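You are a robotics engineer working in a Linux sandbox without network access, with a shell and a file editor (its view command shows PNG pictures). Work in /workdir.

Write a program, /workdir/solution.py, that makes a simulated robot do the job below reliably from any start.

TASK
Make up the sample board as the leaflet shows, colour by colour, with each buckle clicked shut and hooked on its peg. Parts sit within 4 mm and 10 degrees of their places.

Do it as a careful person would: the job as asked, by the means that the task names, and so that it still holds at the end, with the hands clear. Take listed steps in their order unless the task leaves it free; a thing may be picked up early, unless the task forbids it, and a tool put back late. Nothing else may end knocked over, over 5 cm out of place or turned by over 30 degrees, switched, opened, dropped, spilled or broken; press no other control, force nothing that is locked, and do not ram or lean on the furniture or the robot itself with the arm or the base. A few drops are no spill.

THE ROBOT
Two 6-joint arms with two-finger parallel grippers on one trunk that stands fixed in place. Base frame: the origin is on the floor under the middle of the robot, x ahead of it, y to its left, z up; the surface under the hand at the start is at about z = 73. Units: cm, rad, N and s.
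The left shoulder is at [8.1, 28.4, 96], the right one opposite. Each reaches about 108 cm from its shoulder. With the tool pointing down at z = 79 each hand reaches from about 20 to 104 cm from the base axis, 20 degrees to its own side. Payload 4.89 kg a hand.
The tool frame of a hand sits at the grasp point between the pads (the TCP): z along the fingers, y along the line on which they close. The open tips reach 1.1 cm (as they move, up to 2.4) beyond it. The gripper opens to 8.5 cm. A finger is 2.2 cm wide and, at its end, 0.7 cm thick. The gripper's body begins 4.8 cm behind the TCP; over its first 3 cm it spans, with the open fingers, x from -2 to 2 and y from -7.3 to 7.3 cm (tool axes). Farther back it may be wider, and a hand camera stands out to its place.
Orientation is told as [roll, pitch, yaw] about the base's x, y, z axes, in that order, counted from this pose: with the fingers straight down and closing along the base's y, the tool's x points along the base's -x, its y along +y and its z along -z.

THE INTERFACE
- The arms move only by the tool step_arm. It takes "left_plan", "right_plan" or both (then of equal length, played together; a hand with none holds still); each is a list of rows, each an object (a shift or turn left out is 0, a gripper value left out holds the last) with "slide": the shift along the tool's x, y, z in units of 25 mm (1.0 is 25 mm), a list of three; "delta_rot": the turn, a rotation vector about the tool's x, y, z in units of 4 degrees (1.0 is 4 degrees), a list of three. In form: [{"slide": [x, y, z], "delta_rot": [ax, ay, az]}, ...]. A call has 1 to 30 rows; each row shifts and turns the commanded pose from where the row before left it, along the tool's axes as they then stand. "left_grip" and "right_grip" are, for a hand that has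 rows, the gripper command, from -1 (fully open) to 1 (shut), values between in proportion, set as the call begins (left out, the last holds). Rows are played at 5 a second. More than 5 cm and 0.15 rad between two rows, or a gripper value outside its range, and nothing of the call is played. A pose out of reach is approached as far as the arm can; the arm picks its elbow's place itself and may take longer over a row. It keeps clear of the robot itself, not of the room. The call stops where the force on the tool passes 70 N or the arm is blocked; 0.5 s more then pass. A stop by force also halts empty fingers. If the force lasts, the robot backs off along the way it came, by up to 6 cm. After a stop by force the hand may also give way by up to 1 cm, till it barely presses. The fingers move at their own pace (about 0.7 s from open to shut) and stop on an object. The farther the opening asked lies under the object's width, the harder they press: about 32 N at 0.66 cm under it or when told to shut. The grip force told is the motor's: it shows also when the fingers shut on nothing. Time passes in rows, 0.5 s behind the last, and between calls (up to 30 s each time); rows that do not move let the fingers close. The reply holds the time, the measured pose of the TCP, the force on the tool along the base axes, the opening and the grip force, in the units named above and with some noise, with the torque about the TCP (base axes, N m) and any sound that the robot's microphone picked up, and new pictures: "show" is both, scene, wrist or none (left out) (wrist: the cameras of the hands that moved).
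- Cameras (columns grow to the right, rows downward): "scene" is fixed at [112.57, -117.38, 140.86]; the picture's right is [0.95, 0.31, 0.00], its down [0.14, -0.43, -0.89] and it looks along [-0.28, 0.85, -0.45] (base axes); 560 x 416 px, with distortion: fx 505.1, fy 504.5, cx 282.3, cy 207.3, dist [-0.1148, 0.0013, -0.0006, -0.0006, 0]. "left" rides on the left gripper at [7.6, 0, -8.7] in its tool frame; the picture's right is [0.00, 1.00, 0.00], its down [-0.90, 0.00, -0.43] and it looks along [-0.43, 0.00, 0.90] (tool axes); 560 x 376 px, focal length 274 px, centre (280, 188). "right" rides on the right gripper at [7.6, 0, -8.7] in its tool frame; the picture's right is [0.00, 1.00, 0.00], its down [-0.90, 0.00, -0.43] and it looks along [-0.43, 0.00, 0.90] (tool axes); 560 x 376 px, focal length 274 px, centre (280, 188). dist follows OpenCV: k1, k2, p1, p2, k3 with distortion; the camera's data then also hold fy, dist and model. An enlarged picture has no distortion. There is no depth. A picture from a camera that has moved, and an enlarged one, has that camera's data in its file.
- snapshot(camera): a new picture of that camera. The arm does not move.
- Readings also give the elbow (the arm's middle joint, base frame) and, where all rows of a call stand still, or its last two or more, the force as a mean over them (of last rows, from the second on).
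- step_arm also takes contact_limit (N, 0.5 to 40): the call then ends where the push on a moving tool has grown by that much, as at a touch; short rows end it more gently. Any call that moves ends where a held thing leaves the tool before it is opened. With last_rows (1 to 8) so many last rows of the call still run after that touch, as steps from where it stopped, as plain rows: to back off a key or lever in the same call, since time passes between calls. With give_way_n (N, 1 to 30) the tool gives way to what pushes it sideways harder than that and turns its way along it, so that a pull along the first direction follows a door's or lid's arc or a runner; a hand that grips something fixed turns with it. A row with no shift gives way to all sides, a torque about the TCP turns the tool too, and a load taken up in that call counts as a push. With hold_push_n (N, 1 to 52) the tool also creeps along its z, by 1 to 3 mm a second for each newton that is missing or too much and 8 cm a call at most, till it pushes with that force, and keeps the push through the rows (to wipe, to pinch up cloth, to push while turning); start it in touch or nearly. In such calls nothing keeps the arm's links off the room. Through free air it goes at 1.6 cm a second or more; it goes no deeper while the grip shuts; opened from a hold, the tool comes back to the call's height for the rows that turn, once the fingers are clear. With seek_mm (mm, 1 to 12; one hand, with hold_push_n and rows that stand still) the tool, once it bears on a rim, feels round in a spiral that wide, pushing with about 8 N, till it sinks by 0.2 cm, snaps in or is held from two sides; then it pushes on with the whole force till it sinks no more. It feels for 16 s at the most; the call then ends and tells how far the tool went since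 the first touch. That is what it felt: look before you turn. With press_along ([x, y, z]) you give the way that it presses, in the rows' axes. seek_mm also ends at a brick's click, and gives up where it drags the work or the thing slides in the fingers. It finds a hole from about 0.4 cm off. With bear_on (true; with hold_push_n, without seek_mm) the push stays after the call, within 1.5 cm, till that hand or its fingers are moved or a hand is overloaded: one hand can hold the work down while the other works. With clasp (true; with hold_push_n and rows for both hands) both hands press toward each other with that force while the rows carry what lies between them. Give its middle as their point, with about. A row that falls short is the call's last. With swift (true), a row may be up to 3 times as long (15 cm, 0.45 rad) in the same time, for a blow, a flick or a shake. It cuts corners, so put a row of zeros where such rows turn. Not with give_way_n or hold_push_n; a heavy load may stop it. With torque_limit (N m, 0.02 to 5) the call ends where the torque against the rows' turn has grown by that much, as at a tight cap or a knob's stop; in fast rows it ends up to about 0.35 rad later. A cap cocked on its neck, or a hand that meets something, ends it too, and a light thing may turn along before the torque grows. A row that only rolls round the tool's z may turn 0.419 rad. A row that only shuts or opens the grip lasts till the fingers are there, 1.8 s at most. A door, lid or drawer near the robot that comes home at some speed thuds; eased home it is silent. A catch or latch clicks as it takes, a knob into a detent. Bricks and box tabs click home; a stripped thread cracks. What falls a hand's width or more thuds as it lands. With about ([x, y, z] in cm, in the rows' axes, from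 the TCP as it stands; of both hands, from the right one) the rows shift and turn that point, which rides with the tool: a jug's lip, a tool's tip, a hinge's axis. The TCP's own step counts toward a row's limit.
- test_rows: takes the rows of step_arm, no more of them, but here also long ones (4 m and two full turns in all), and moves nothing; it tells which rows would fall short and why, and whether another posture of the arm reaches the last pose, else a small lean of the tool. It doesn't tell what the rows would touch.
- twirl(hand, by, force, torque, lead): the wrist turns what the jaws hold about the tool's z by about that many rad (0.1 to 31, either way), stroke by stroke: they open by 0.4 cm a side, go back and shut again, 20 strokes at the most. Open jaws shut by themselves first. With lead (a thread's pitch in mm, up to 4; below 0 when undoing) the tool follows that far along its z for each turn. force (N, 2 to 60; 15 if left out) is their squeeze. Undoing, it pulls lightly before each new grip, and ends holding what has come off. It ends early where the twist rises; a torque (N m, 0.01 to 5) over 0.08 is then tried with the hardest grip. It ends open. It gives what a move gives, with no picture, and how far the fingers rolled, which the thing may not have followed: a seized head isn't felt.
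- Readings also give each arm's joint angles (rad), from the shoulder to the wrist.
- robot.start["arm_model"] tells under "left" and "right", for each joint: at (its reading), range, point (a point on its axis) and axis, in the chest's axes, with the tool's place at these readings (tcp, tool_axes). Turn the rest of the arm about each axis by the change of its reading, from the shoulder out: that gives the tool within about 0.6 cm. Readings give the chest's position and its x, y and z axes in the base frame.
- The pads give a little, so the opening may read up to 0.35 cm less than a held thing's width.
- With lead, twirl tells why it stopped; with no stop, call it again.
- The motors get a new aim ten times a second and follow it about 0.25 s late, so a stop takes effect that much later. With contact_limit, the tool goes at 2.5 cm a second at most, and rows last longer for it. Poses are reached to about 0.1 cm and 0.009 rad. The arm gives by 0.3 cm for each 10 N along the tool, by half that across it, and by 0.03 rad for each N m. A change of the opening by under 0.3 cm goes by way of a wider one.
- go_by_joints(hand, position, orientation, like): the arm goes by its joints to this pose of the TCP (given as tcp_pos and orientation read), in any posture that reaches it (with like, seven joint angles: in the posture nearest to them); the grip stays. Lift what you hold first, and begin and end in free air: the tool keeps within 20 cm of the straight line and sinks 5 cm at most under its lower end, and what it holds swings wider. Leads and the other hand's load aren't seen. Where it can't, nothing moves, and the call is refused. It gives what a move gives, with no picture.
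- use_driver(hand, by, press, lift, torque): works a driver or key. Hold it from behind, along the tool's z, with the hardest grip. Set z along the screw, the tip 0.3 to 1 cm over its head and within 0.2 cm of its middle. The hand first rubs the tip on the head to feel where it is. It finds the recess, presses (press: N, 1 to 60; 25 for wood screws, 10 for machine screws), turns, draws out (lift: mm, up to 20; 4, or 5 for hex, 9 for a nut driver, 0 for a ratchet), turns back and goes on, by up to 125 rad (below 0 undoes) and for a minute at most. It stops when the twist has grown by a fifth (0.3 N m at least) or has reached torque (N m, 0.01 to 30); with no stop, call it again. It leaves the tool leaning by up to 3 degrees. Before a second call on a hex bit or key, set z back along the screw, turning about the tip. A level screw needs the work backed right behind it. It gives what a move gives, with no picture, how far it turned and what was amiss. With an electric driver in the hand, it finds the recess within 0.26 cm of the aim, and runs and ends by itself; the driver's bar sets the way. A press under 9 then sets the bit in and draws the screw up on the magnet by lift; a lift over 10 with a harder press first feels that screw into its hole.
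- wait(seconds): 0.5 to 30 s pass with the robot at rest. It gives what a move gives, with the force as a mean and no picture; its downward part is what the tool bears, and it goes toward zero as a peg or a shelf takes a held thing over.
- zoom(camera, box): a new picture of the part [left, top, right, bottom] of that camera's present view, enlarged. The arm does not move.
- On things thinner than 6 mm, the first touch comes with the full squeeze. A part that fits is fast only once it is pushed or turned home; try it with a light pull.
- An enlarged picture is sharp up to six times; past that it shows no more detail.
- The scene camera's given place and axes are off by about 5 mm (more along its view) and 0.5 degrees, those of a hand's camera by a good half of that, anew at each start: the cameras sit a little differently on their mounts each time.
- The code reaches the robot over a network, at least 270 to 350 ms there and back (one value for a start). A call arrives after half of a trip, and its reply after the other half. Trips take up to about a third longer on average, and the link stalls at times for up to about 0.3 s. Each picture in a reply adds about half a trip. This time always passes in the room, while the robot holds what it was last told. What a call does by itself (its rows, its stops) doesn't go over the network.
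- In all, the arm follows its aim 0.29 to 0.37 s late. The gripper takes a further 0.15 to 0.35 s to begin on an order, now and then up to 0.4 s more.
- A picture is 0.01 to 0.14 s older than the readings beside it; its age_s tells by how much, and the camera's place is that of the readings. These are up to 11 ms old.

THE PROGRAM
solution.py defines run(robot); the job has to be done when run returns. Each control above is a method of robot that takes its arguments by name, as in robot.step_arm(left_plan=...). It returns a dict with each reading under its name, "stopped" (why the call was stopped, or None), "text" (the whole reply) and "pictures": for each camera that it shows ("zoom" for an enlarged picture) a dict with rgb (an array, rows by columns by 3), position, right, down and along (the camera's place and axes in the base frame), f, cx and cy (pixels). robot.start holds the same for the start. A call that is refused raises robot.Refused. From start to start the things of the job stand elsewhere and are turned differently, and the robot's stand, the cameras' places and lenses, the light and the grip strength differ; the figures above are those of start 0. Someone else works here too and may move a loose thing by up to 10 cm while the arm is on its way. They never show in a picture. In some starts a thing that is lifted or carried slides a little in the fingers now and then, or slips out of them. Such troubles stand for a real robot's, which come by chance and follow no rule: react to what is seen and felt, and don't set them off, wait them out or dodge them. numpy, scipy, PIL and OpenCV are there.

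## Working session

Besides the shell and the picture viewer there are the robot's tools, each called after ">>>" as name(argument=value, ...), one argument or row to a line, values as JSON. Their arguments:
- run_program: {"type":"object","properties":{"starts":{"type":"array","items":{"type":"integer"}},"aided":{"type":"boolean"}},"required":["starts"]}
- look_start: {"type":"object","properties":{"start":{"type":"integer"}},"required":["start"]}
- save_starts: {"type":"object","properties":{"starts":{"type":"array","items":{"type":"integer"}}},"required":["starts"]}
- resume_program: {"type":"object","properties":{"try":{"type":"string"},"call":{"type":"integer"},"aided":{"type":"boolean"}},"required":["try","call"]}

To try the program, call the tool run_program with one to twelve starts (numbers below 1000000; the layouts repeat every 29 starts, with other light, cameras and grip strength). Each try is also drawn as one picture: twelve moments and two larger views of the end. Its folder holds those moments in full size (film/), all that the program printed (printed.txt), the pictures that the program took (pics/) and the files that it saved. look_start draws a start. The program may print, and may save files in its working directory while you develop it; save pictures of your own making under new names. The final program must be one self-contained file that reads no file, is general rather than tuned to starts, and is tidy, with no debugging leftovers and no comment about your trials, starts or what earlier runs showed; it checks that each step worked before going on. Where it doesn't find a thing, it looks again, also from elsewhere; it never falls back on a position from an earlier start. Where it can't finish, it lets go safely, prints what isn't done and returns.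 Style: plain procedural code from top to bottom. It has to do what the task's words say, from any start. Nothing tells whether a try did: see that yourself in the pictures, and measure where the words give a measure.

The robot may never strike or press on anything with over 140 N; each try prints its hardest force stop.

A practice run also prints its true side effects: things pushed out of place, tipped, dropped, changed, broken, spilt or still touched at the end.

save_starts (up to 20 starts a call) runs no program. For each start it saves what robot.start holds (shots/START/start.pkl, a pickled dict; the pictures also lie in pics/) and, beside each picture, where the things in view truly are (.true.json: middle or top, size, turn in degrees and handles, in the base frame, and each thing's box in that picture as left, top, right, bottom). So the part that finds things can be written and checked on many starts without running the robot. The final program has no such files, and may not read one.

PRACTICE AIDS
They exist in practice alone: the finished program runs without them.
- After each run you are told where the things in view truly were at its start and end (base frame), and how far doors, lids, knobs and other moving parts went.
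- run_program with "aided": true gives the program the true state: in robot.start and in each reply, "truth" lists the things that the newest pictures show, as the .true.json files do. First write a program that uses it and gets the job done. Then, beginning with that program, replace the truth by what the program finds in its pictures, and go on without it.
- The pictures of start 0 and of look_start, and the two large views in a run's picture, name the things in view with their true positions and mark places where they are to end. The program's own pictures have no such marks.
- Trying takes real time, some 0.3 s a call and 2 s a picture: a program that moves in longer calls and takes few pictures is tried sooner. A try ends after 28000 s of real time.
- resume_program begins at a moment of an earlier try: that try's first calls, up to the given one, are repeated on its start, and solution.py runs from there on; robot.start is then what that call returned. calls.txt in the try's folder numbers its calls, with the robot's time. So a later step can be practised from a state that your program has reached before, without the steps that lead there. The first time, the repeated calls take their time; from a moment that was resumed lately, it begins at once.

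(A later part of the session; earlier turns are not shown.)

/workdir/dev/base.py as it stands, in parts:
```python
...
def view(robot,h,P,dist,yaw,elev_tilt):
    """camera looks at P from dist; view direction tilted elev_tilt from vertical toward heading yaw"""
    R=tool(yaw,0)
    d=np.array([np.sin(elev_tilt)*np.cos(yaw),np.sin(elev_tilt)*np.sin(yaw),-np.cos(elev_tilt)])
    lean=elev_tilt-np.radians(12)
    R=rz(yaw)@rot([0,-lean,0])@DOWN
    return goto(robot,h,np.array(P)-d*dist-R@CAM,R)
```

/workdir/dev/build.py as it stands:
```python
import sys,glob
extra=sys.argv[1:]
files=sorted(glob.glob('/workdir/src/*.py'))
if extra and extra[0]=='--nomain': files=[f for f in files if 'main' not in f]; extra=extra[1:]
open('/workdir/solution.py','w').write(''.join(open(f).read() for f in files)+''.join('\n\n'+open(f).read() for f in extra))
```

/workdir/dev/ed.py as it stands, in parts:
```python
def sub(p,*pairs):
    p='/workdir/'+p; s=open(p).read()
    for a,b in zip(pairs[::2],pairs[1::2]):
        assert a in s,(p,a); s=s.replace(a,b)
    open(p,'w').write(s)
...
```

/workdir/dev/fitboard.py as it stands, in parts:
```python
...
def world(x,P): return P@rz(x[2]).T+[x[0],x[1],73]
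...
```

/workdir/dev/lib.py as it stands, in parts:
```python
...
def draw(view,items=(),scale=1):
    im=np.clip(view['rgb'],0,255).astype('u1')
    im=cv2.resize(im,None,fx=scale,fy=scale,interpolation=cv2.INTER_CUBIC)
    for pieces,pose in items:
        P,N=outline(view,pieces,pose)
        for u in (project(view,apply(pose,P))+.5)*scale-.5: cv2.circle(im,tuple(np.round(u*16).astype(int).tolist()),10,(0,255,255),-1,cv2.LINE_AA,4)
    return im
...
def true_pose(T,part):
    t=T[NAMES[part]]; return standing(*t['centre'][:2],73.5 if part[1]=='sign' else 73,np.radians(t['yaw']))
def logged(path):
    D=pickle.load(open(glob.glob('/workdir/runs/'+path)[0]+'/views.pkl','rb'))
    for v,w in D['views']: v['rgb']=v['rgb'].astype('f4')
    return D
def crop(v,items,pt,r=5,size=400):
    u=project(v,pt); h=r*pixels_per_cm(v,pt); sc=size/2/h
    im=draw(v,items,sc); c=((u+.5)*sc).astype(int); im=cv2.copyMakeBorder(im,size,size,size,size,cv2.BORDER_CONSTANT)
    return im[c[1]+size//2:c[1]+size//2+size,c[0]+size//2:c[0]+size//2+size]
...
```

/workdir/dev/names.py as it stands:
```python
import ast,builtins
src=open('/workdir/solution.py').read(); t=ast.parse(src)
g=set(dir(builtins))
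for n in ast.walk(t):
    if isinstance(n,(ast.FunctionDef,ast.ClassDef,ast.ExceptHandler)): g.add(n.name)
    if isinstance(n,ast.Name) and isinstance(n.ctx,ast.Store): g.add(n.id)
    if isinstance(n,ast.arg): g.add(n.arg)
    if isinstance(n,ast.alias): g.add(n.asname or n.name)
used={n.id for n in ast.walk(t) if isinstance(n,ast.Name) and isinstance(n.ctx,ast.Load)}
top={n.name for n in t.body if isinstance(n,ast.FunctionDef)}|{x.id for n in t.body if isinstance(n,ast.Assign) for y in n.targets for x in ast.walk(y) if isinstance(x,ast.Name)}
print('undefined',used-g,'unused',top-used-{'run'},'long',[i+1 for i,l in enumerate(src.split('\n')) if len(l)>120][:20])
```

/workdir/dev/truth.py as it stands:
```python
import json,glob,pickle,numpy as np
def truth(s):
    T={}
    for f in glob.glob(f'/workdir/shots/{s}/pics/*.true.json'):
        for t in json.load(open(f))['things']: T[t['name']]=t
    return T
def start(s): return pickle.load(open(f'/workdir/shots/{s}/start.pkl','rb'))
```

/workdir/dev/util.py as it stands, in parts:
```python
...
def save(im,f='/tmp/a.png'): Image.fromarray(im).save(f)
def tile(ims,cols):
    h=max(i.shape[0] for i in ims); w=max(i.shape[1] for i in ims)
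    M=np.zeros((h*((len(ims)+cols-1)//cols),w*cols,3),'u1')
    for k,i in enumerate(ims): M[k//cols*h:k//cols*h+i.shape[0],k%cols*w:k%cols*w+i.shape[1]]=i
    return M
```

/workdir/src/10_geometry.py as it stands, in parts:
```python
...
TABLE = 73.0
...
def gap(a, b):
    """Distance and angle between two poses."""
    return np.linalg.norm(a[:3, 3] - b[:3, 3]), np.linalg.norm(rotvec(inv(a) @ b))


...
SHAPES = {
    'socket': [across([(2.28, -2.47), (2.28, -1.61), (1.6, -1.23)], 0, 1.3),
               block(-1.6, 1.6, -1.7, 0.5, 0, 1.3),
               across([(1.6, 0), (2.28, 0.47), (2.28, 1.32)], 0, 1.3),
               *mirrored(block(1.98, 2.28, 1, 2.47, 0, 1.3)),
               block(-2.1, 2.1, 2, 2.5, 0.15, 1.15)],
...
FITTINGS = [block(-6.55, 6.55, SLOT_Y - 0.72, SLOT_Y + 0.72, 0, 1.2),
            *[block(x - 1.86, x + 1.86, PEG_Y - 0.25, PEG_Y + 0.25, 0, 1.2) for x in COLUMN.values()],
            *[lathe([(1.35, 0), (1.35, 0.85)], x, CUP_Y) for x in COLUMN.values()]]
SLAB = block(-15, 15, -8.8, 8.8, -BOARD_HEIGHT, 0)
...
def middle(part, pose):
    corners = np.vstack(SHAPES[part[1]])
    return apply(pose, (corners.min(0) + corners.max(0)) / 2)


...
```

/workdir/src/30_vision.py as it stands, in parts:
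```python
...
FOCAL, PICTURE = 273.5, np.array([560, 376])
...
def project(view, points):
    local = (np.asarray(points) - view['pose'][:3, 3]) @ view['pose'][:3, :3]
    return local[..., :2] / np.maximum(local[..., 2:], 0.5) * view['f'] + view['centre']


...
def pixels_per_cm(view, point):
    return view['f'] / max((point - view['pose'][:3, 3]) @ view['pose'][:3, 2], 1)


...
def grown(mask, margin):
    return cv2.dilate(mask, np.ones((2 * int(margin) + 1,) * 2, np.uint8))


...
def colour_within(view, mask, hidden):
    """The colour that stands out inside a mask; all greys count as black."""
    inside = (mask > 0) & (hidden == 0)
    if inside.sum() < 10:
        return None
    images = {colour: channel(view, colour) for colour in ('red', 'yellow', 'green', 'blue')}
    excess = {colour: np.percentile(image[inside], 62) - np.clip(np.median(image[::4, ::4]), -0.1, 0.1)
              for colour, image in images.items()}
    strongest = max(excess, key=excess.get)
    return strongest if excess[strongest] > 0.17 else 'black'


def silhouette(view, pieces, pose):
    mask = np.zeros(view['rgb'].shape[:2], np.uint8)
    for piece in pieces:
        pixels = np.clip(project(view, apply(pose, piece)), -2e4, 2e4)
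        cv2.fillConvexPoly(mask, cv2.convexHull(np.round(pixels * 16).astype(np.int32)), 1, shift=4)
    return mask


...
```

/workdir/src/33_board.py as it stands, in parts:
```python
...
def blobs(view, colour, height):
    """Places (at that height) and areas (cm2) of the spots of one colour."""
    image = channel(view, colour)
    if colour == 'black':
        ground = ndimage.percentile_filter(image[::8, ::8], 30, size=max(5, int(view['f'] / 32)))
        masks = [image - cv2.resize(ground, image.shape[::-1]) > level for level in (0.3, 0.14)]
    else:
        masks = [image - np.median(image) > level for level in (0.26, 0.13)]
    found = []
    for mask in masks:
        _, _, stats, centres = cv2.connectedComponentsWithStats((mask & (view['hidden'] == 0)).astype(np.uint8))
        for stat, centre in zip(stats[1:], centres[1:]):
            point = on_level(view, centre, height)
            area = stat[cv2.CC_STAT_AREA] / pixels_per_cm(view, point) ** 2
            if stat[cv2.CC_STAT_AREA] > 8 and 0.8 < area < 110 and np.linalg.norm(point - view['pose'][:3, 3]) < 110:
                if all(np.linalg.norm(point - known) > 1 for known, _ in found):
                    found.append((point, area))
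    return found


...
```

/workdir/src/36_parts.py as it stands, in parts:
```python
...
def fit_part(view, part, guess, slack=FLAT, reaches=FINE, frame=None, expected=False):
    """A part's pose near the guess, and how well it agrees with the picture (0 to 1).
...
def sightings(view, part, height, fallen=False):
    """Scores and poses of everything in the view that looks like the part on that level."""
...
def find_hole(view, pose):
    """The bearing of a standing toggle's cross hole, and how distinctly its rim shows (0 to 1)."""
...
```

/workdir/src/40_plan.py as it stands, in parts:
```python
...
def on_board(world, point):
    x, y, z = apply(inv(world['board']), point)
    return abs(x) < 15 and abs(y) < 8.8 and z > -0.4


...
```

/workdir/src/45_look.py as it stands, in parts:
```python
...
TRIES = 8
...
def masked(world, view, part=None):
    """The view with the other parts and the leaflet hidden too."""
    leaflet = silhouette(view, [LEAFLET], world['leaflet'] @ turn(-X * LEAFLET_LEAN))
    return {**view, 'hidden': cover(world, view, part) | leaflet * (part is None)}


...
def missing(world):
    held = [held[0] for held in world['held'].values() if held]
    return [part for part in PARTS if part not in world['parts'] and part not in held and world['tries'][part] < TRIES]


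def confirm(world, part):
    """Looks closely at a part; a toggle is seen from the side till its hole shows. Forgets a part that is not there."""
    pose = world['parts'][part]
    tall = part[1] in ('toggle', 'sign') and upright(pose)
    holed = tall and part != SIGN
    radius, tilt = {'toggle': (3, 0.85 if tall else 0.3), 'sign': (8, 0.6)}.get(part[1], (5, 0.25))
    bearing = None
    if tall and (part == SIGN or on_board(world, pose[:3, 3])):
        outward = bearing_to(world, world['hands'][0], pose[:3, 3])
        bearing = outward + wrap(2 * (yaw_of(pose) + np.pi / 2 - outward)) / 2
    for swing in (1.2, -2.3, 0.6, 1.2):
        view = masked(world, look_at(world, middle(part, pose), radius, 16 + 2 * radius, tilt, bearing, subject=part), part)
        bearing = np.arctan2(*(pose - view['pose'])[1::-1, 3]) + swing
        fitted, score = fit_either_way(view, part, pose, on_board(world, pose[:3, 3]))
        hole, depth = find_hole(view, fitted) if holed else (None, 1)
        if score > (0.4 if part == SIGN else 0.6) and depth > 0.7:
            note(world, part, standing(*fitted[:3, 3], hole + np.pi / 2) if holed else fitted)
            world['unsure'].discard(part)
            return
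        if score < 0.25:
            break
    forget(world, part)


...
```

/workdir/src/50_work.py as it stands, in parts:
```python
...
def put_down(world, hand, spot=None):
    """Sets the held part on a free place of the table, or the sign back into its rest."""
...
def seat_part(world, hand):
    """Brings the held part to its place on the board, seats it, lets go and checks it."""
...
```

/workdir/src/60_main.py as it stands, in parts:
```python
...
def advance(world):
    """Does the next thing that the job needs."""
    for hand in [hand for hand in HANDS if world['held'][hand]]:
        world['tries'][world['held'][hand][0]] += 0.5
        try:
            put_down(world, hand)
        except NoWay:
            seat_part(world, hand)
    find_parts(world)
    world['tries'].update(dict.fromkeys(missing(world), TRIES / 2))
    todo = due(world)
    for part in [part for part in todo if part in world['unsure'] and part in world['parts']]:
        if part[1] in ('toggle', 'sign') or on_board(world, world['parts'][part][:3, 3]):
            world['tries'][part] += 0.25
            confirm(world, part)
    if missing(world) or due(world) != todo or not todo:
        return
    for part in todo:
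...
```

```bash
cd /workdir; cat > /tmp/t.py <<'E'
import sys; sys.path.insert(0,'/workdir/dev')
from lib import *
D=logged('017_start1'); T=truth(1); print(T['black cord toggle'])
P=true_pose(T,('black','toggle'))
ims=[]
for k in (9,10,15,16,17):
    v,w=D['views'][k]
    u=project(v,P[:3,3]); print(k,u,v['rgb'].shape)
    free=masked(w,v); hid=free['hidden']|grown(silhouette(v,[SLAB]+FITTINGS,w['board']),1)
    im=draw(v,[(SHAPES['toggle'],P)]); im[hid>0]=im[hid>0]*0.6+np.array([80,0,0])
    ims.append(im)
    if 0<u[0]<v['rgb'].shape[1] and 0<u[1]<v['rgb'].shape[0]:
        vv={**free,'hidden':hid}
        print([(p.round(1),round(a,1)) for p,a in blobs(vv,'black',TABLE+1.7)])
        print([(round(s,2),p[:2,3]) for s,p in sightings(vv,('black','toggle'),TABLE)])
        print(fit_part(vv,('black','toggle'),P))
save(tile(ims,2))
E
OMP_NUM_THREADS=1 python3 /tmp/t.py
```

```text
{'name': 'black cord toggle', 'centre': [87.1, -1.8, 74.7], 'size': [1.9, 1.9, 3.4], 'yaw': -143.0, 'tilt': 0, 'foot_top_z': [73.0, 76.3]}
9 [754.222  37.235] (376, 560, 3)
10 [782.968 185.955] (376, 560, 3)
15 [ 16.022 283.676] (376, 560, 3)
[(array([65.1, -4.4, 74.7]), np.float64(11.1)), (array([57.2,  0.6, 74.7]), np.float64(2.4)), (array([59.7,  0.5, 74.7]), np.float64(0.8)), (array([75.4, -0.8, 74.7]), np.float64(3.3)), (array([54.3, 25.6, 74.7]), np.float64(1.2)), (array([70.6, 12.2, 74.7]), np.float64(1.3)), (array([82.7,  5.8, 74.7]), np.float64(26.3)), (array([65.7, 22.7, 74.7]), np.float64(2.3)), (array([72.7, 27.4, 74.7]), np.float64(3.4)), (array([68.7, -3. , 74.7]), np.float64(26.5)), (array([49.5, 19.7, 74.7]), np.float64(37.8)), (array([68. , 10.2, 74.7]), np.float64(3.8)), (array([63.7, 18.7, 74.7]), np.float64(4.0)), (array([62.9, 22.5, 74.7]), np.float64(25.6)), (array([53.9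, 28.8, 74.7]), np.float64(3.1)), (array([79.8, 10.9, 74.7]), np.float64(79.7))]
[(np.float64(0.12), array([65.551, -6.059])), (np.float64(0.39), array([59.117,  1.355])), (np.float64(0.33), array([59.338,  1.461])), (np.float64(0.14), array([76.658, -0.462])), (np.float64(0.21), array([54.015, 24.052])), (np.float64(0.0), array([71.424, 10.896])), (0.0, array([81.886,  8.86 ])), (np.float64(0.28), array([66.978, 24.106])), (np.float64(0.0), array([72.741, 23.564])), (np.float64(0.24), array([67.275, -3.363])), (np.float64(0.31), array([47.501, 17.563])), (np.float64(0.0), array([69.889, 11.33 ])), (np.float64(0.0), array([61.406, 19.839])), (np.float64(0.0), array([61.418, 19.84 ])), (np.float64(0.23), array([54.14 , 24.164])), (0.0, array([77.584, 12.917]))]
(array([[-0.799,  0.602, -0.   , 87.235],
       [-0.602, -0.799, -0.   , -1.962],
       [-0.   , -0.   ,  1.   , 73.   ],
       [ 0.   ,  0.   ,  0.   ,  1.   ]]), np.float64(0.504201680672269))
16 [334.373 262.063] (376, 560, 3)
[(array([ 74.2, -21.9,  74.7]), np.float64(1.1)), (array([67.8, -1.7, 74.7]), np.float64(6.6)), (array([76.2, -1.3, 74.7]), np.float64(8.5)), (array([82.2,  5.3, 74.7]), np.float64(30.8)), (array([ 90.3, -23.2,  74.7]), np.float64(1.4)), (array([ 89.9, -10.6,  74.7]), np.float64(3.8)), (array([ 87.8, -29.8,  74.7]), np.float64(1.2)), (array([ 96.3, -22.3,  74.7]), np.float64(1.6))]
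[(0.0, array([ 77.132, -22.39 ])), (np.float64(0.18), array([68.265, -3.647])), (np.float64(0.07), array([72.588, -0.628])), (0.0, array([84.473,  6.165])), (np.float64(0.0), array([ 93.808, -23.401])), (np.float64(0.07), array([91.772, -6.325])), (np.float64(0.0), array([ 89.55 , -30.138])), (np.float64(0.25), array([ 97.512, -22.987]))]
(array([[-0.799,  0.602, -0.   , 87.21 ],
       [-0.602, -0.799, -0.   , -1.789],
       [-0.   , -0.   ,  1.   , 73.   ],
       [ 0.   ,  0.   ,  0.   ,  1.   ]]), np.float64(0.75))
17 [414.228 512.837] (376, 560, 3)
```

View /tmp/a.png

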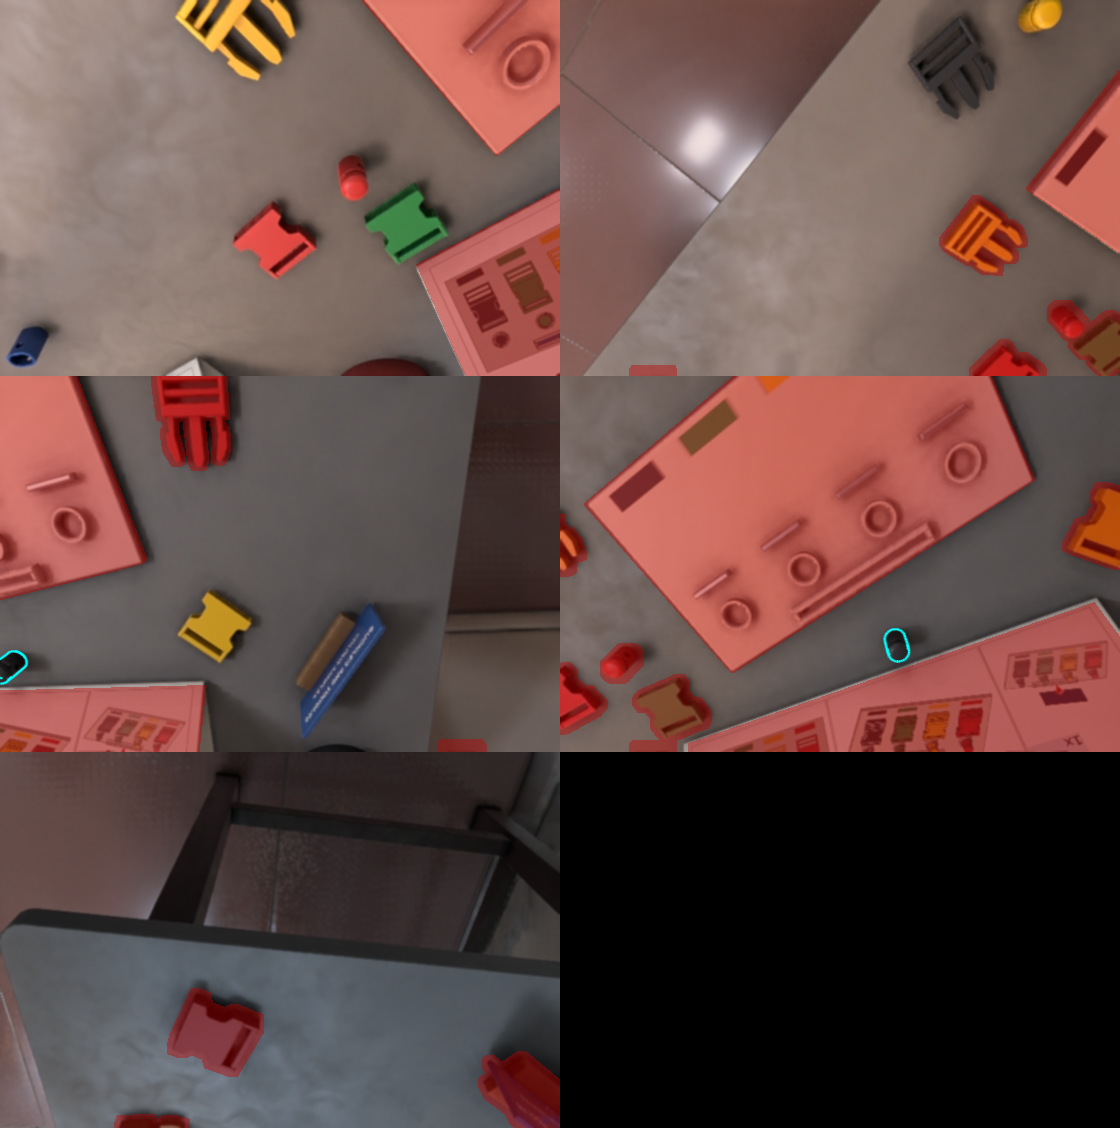

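```bash
cd /workdir; cat > /tmp/t.py <<'E'
import sys; sys.path.insert(0,'/workdir/dev')
from lib import *
for r in sorted(glob.glob('runs/01[2-7]_*')):
    try: D=logged(r[5:])
    except Exception as e: print(r,e); continue
    tb,bd,wh=[],[],[]
    for v,w in D['views']:
        if 'board' not in w: continue
        g=v['rgb'].mean(2)
        m=(silhouette(v,[SLAB],w['board'])>0)&(v['hidden']==0)
        if m.sum()>3000: wh.append(np.median(g[m]))
        for p,P in w['parts'].items():
            if p[0]!='black' or p in w.get('unsure',()): continue
            if (P[:3,3]-v['pose'][:3,3])@v['pose'][:3,2]<5: continue
            s=silhouette(v,SHAPES[p[1]],P); m=(s>0)&(v['hidden']==0)
            if m.sum()<150 or m.sum()<0.6*s.sum(): continue
            ring=(grown(s,pixels_per_cm(v,P[:3,3])*0.8)>0)&(s==0)&(v['hidden']==0)
            (bd if on_board(w,P[:3,3]) else tb).append((np.median(g[m]),np.median(g[m])/np.median(g[ring])))
    f=lambda a:np.percentile(a,[0,50,90,100],axis=0).T.round(2).tolist() if len(a) else None
    print(r,'white',f(wh),'\n   table',f(tb),'\n   board',f(bd))
E
OMP_NUM_THREADS=1 python3 /tmp/t.py
```

```text
runs/012_start0 string indices must be integers, not 'str'
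runs/012_start13 [Errno 2] No such file or directory: '/workdir/runs/012_start13/views.pkl'
runs/012_start16 string indices must be integers, not 'str'
runs/012_start19 string indices must be integers, not 'str'
runs/013_start0 white [141.67, 155.5, 175.17, 188.67] 
   table None 
   board None
runs/013_start10 white [146.33, 160.17, 172.43, 173.33] 
   table [[17.0, 43.33, 67.8, 72.0], [0.19, 0.57, 0.77, 0.79]] 
   board None
runs/013_start19 white [80.0, 137.5, 154.67, 167.0] 
   table [[26.0, 26.0, 26.0, 26.0], [0.49, 0.49, 0.49, 0.49]] 
   board None
runs/013_start3 white [138.0, 157.0, 169.67, 185.67] 
   table [[14.33, 37.83, 52.1, 58.0], [0.16, 0.63, 0.75, 0.76]] 
   board None
runs/014_start0 white [69.67, 145.5, 179.47, 196.33] 
   table [[12.33, 41.0, 56.27, 63.67], [0.16, 0.49, 0.62, 0.69]] 
   board [[33.67, 54.0, 80.33, 82.33], [0.28, 0.44, 0.81, 0.84]]
runs/014_start3 white [105.33, 149.17, 168.25, 181.33] 
   table [[19.0, 26.67, 50.4, 56.0], [0.32, 0.38, 0.53, 0.76]] 
   board [[46.33, 67.33, 80.13, 86.0], [0.36, 0.55, 0.74, 0.74]]
runs/015_start0 white [58.67, 134.33, 172.6, 188.67] 
   table [[20.67, 42.17, 51.67, 60.0], [0.22, 0.4, 0.59, 0.64]] 
   board [[39.0, 73.75, 98.33, 103.0], [0.26, 0.72, 0.89, 0.98]]
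runs/015_start3 white [62.67, 129.0, 150.67, 181.33] 
   table [[19.0, 35.67, 47.27, 61.0], [0.31, 0.49, 0.6, 0.75]] 
   board [[22.0, 49.83, 89.63, 93.67], [0.19, 0.53, 1.01, 1.09]]
runs/016_start3 white [65.0, 118.67, 155.47, 181.33] 
   table [[20.33, 33.67, 46.7, 50.0], [0.3, 0.49, 0.63, 0.77]] 
   board [[28.33, 57.0, 84.87, 96.0], [0.22, 0.5, 0.88, 0.94]]
runs/017_start1 white [52.33, 162.67, 182.4, 203.0] 
   table [[31.33, 54.33, 74.73, 94.67], [0.43, 0.63, 0.73, 1.04]] 
   board [[38.67, 118.0, 122.33, 123.0], [0.31, 1.12, 1.24, 1.28]]
```

```bash
cd /workdir; cat dev/ed.py; python3 - <<'E'
import sys; sys.path.insert(0,'/workdir/dev')
from ed import *
sub('33_board','''        ground = ndimage.percentile_filter(image[::8, ::8], 30, size=max(5, int(view['f'] / 32)))
        masks = [image - cv2.resize(ground, image.shape[::-1]) > level for level in (0.3, 0.14)]
''','''        ground = ndimage.percentile_filter(np.where(view['hidden'], 0, image)[::8, ::8], 20, max(5, int(view['f'] / 32)))
        masks = [image - cv2.resize(ground, image.shape[::-1]) > level for level in (0.5, 0.3, 0.14)]
''')
sub('30_vision','''    """The colour that stands out inside a mask; all greys count as black."""''','''    """The colour that stands out inside a mask; dark greys count as black."""''')
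sub('30_vision','''    return strongest if excess[strongest] > 0.17 else 'black'
''','''    return strongest if excess[strongest] > 0.17 else 'black' if np.median(view['rgb'][inside]) < 115 else 'white'
''')
E
cat > /tmp/t.py <<'E'
import sys; sys.path.insert(0,'/workdir/dev')
from lib import *
# all survey views: is each black part in view sighted, and best false score
for r in ['013_start0','013_start10','013_start19','013_start3','014_start0','014_start3','015_start0','015_start3','016_start3','017_start1']:
    D=logged(r); T=truth(int(r.split('start')[1])); out=[]
    t0=time.time()
    for k,(v,w) in enumerate(D['views'][:20]):
        if 'leaflet' not in w or 'ground' in w or not w['mounts'][v['hand']].any(): continue
        w={**w,'parts':{p:P for p,P in w['parts'].items() if p[0]!='black'}}
        free=masked(w,v); vv={**free,'hidden':free['hidden']|grown(silhouette(v,[SLAB]+FITTINGS,w['board']),1)}
        for kind in ('socket','clip','toggle'):
            p=('black',kind); P=true_pose(T,p); u=project(v,middle(p,P))
            vis=(u>15).all() and (u<PICTURE-15).all() and vv['hidden'][int(u[1]),int(u[0])]==0
            S=sightings(vv,p,TABLE)
            good=max([s for s,Q in S if gap(Q,P)[0]<1.5],default=0); bad=max([s for s,Q in S if gap(Q,P)[0]>=1.5],default=0)
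            if vis or bad>.45: out.append('v%d %s %s/%.2f'%(k,kind,'%.2f'%good if vis else '-',bad))
    print(r,'%.0fs'%(time.time()-t0),'; '.join(out))
E
OMP_NUM_THREADS=1 python3 /tmp/t.py
```

```text
def sub(p,*pairs):
    p='/workdir/'+p; s=open(p).read()
    for a,b in zip(pairs[::2],pairs[1::2]):
        assert a in s,(p,a); s=s.replace(a,b)
    open(p,'w').write(s)
def between(p,a,b,new):
    p='/workdir/'+p; s=open(p).read(); i=s.index(a); j=s.index(b,i+1) if b else len(s); open(p,'w').write(s[:i]+new+s[j:])
013_start0 11s v9 toggle -/0.62
013_start10 25s v14 socket -/0.55; v14 clip 0.77/0.26; v14 toggle 0.94/0.46; v15 socket -/0.59; v15 clip 0.85/0.26; v16 toggle 0.82/0.29; v17 socket -/0.62; v17 clip 0.83/0.24; v17 toggle 0.88/0.64; v18 socket 0.69/0.25; v19 socket 0.93/0.00
013_start19 33s v5 socket -/0.46; v5 toggle -/0.47; v6 socket -/0.65; v6 clip 0.92/0.27; v6 toggle -/0.72; v7 socket -/0.67; v7 clip 0.90/0.00; v7 toggle -/0.45; v8 toggle 0.97/0.37; v9 toggle 0.94/0.00; v10 toggle 0.98/0.00; v11 socket 0.86/0.40; v11 toggle -/0.50; v12 socket 0.93/0.00; v13 socket 0.82/0.26; v13 toggle -/0.53; v18 socket -/0.48
013_start3 29s v6 clip 0.70/0.15; v7 socket -/0.47; v7 clip 0.78/0.00; v9 socket 0.65/0.31; v9 toggle 0.95/0.37; v10 socket 0.86/0.42; v10 toggle -/0.51; v11 toggle 0.83/0.00; v12 socket 0.80/0.41; v12 toggle 0.93/0.54
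014_start0 26s v9 clip 0.58/0.31; v10 socket -/0.53; v10 clip 0.81/0.29; v10 toggle -/0.45; v11 socket -/0.53; v11 clip 0.74/0.29; v11 toggle 0.95/0.48; v12 toggle 0.77/0.28; v13 toggle 0.93/0.00; v14 socket -/0.69; v14 toggle 0.82/0.67; v16 socket 0.88/0.25; v17 socket 0.90/0.18; v17 clip -/0.49; v18 socket 0.81/0.00; v19 socket 0.87/0.00; v19 toggle -/0.51
014_start3 24s v6 socket -/0.48; v6 clip 0.73/0.14; v6 toggle -/0.46; v7 socket -/0.48; v7 clip 0.78/0.00; v9 socket 0.62/0.34; v9 toggle 0.84/0.29; v10 socket 0.83/0.42; v11 toggle 0.89/0.00; v12 socket 0.83/0.40; v12 toggle 0.97/0.56
015_start0 22s v13 clip 0.56/0.36; v14 socket -/0.55; v14 clip 0.81/0.28; v14 toggle -/0.46; v15 socket -/0.50; v15 clip 0.73/0.28; v15 toggle 0.94/0.50; v16 toggle 0.97/0.34; v17 toggle 0.96/0.00; v18 socket -/0.63; v18 toggle 0.77/0.71; v19 toggle -/0.45
015_start3 24s v6 clip 0.67/0.13; v6 toggle -/0.46; v7 clip 0.77/0.00; v7 toggle -/0.47; v9 socket 0.71/0.35; v9 toggle 0.86/0.29; v10 socket 0.85/0.34; v11 toggle 0.88/0.00; v12 socket 0.74/0.43; v12 toggle 0.90/0.45
016_start3 24s v6 socket -/0.49; v6 clip 0.67/0.15; v7 clip 0.76/0.00; v9 socket 0.67/0.33; v9 toggle 0.86/0.33; v10 socket 0.87/0.35; v11 toggle 0.89/0.00; v12 socket 0.74/0.40; v12 toggle 0.86/0.44
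017_start1 44s v10 socket -/0.57; v10 clip 0.75/0.15; v10 toggle -/0.47; v11 socket -/0.55; v11 clip 0.81/0.19; v12 socket -/0.50; v12 clip 0.84/0.25; v12 toggle -/0.46; v13 socket 0.87/0.30; v14 socket 0.89/0.36; v16 toggle 0.00/0.25; v17 socket 0.73/0.44; v17 toggle -/0.49; v19 socket 0.85/0.30; v19 toggle -/0.49Traceback (most recent call last):
  File "<stdin>", line 3, in <module>
  File "/workdir/dev/ed.py", line 2, in sub
    p='/workdir/'+p; s=open(p).read()
                       ~~~~^^^
FileNotFoundError: [Errno 2] No such file or directory: '/workdir/33_board'
```

```bash
cd /workdir; cat > dev/ed.py <<'E'
import glob
def _path(p): return glob.glob('/workdir/src/%s*'%p)[0] if p[0].isdigit() else '/workdir/'+p
def sub(p,*pairs):
    p=_path(p); s=open(p).read()
    for a,b in zip(pairs[::2],pairs[1::2]):
        assert s.count(a)==1,(p,s.count(a),a); s=s.replace(a,b)
    open(p,'w').write(s)
def between(p,a,b,new):
    p=_path(p); s=open(p).read(); i=s.index(a); j=s.index(b,i+1) if b else len(s); open(p,'w').write(s[:i]+new+s[j:])
E
python3 - <<'E'
import sys; sys.path.insert(0,'/workdir/dev')
from ed import *
sub('33','''        ground = ndimage.percentile_filter(image[::8, ::8], 30, size=max(5, int(view['f'] / 32)))
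        masks = [image - cv2.resize(ground, image.shape[::-1]) > level for level in (0.3, 0.14)]
''','''        small = np.where(view['hidden'], 0, image)[::8, ::8]
        ground = ndimage.percentile_filter(small, 20, size=max(5, int(view['f'] / 32)))
        masks = [image - cv2.resize(ground, image.shape[::-1]) > level for level in (0.5, 0.3, 0.14)]
''')
sub('30','''    """The colour that stands out inside a mask; all greys count as black."""''','''    """The colour that stands out inside a mask; dark greys count as black."""''')
sub('30','''    return strongest if excess[strongest] > 0.17 else 'black'
''','''    return strongest if excess[strongest] > 0.17 else 'black' if np.median(view['rgb'][inside]) < 115 else 'white'
''')
E
OMP_NUM_THREADS=1 python3 /tmp/t.py
```

```text
013_start0 19s v9 socket -/0.56; v9 toggle -/0.69; v10 toggle -/0.48
013_start10 32s v14 socket -/0.58; v14 clip 0.78/0.16; v14 toggle 0.94/0.56; v15 socket -/0.58; v15 clip 0.87/0.25; v15 toggle -/0.46; v16 toggle 0.85/0.25; v17 socket -/0.64; v17 clip 0.83/0.22; v17 toggle 0.95/0.64; v18 socket 0.72/0.28; v19 socket 0.92/0.00
013_start19 31s v5 toggle -/0.49; v6 socket -/0.68; v6 clip 0.92/0.26; v6 toggle -/0.79; v7 socket -/0.66; v7 clip 0.90/0.00; v8 toggle 0.97/0.36; v9 toggle 0.90/0.00; v10 toggle 0.99/0.00; v11 socket 0.87/0.37; v11 toggle -/0.52; v12 socket 0.93/0.00; v12 clip -/0.47; v13 socket 0.83/0.38; v13 toggle -/0.52
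013_start3 28s v6 clip 0.70/0.15; v6 toggle -/0.47; v7 socket -/0.49; v7 clip 0.78/0.00; v9 socket 0.66/0.34; v9 toggle 0.96/0.33; v10 socket 0.87/0.38; v10 toggle -/0.48; v11 toggle 0.88/0.00; v12 socket 0.80/0.40; v12 toggle 0.93/0.56
014_start0 28s v9 clip 0.58/0.33; v10 socket -/0.55; v10 clip 0.80/0.30; v10 toggle -/0.49; v11 socket -/0.51; v11 clip 0.74/0.31; v11 toggle 0.93/0.40; v12 toggle 0.78/0.26; v13 toggle 0.92/0.00; v14 socket -/0.68; v14 toggle 0.85/0.65; v16 socket 0.88/0.22; v16 clip -/0.45; v16 toggle -/0.46; v17 socket 0.89/0.18; v17 clip -/0.48; v17 toggle -/0.48; v18 socket 0.80/0.00; v18 toggle -/0.49; v19 socket 0.87/0.00; v19 clip -/0.47; v19 toggle -/0.58
014_start3 23s v6 socket -/0.47; v6 clip 0.73/0.15; v6 toggle -/0.55; v7 socket -/0.46; v7 clip 0.78/0.00; v7 toggle -/0.46; v9 socket 0.62/0.36; v9 toggle 0.88/0.31; v10 socket 0.85/0.39; v11 toggle 0.82/0.00; v12 socket 0.83/0.41; v12 toggle 0.97/0.46
015_start0 23s v13 clip 0.57/0.34; v13 toggle -/0.47; v14 socket -/0.54; v14 clip 0.81/0.30; v15 socket -/0.51; v15 clip 0.75/0.26; v15 toggle 0.94/0.48; v16 toggle 0.94/0.00; v17 toggle 0.96/0.00; v18 socket -/0.63; v18 clip -/0.46; v18 toggle 0.74/0.67
015_start3 24s v6 clip 0.70/0.11; v6 toggle -/0.46; v7 socket -/0.47; v7 clip 0.77/0.00; v9 socket 0.70/0.30; v9 toggle 0.86/0.29; v10 socket 0.84/0.37; v11 toggle 0.89/0.00; v12 socket 0.74/0.40; v12 toggle 0.90/0.46
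016_start3 25s v6 socket -/0.50; v6 clip 0.67/0.18; v7 socket -/0.46; v7 clip 0.77/0.00; v9 socket 0.67/0.42; v9 toggle 0.86/0.32; v10 socket 0.85/0.37; v11 toggle 0.88/0.00; v12 socket 0.74/0.40; v12 toggle 0.86/0.51
017_start1 36s v10 socket -/0.56; v10 clip 0.73/0.09; v10 toggle -/0.50; v11 socket -/0.56; v11 clip 0.81/0.20; v12 socket -/0.51; v12 clip 0.84/0.23; v12 toggle -/0.54; v13 socket 0.88/0.29; v14 socket 0.89/0.35; v15 toggle -/0.54; v16 toggle 0.84/0.39; v17 socket 0.73/0.48; v17 toggle -/0.59; v19 socket 0.85/0.31
```

```bash
cd /workdir; cat > /tmp/t2.py <<'E'
import sys; sys.path.insert(0,'/workdir/dev')
from lib import *
ims=[]
for r,k,kind in [('014_start0',14,'socket'),('014_start0',14,'toggle'),('013_start19',6,'socket'),('013_start19',6,'toggle'),('013_start10',17,'socket'),('013_start10',17,'toggle'),('013_start0',9,'toggle'),('017_start1',17,'toggle')]:
    D=logged(r); T=truth(int(r.split('start')[1]))
    v,w=D['views'][k]
    w={**w,'parts':{p:P for p,P in w['parts'].items() if p[0]!='black'}}
    free=masked(w,v); vv={**free,'hidden':free['hidden']|grown(silhouette(v,[SLAB]+FITTINGS,w['board']),1)}
    p=('black',kind); P=true_pose(T,p)
    s,Q=max([(s,Q) for s,Q in sightings(vv,p,TABLE) if gap(Q,P)[0]>=1.5],key=lambda e:e[0])
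    ims.append(crop(v,[(SHAPES[kind],Q)],middle(p,Q),6,280))
save(tile(ims,4))
E
OMP_NUM_THREADS=1 python3 /tmp/t2.py
```

```text
(no output)
```

View /tmp/a.png

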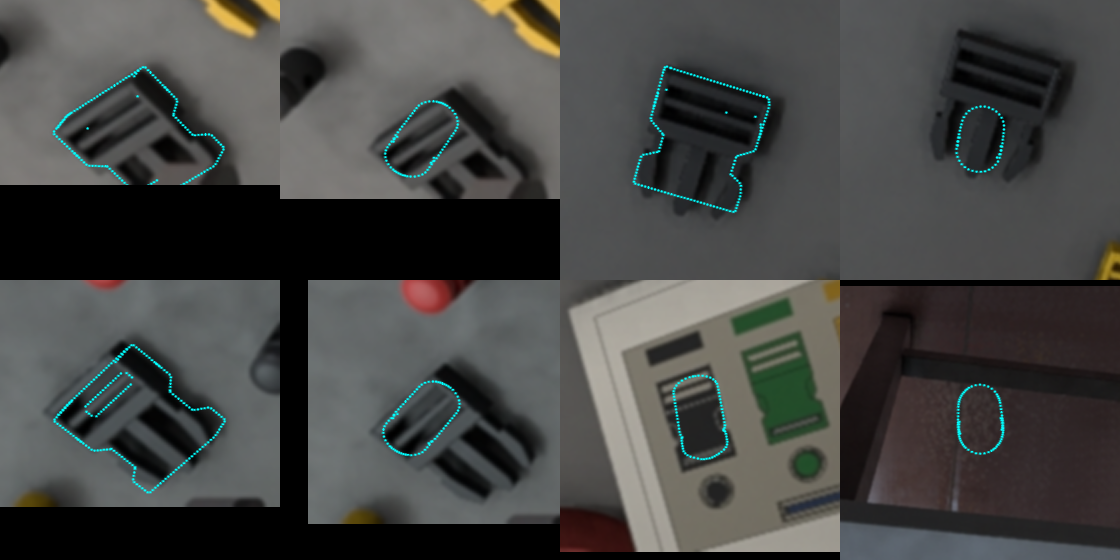

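```bash
cd /workdir; python3 - <<'E'
import sys; sys.path.insert(0,'/workdir/dev')
from ed import *
sub('45','''        hole, depth = find_hole(view, fitted) if holed else (None, 1)
''','''        hole, depth = find_hole(view, fitted) if holed else (None, 1)
        if part == ('black', 'socket') and ('black', 'clip') in missing(world):
            rivals = sightings(view, ('black', 'clip'), TABLE)
            score *= not any(better > score and gap(rival, fitted)[0] < 3 for better, rival in rivals)
''')
sub('60','''        try:
            put_down(world, hand)
        except NoWay:
            seat_part(world, hand)
''','''        try:
            put_down(world, hand)
        except NoWay:
            (seat_part if world['tries'][world['held'][hand][0]] < TRIES else let_go)(world, hand)
''')
E
python3 dev/build.py dev/log.py; python3 dev/names.py | head
```

```text
undefined set() unused set() long [550, 698, 701, 785, 845, 866, 1085, 1266, 1305, 1325, 1329, 1560, 1732, 1735, 1739, 1748, 1762, 1770, 1772, 1773]
```

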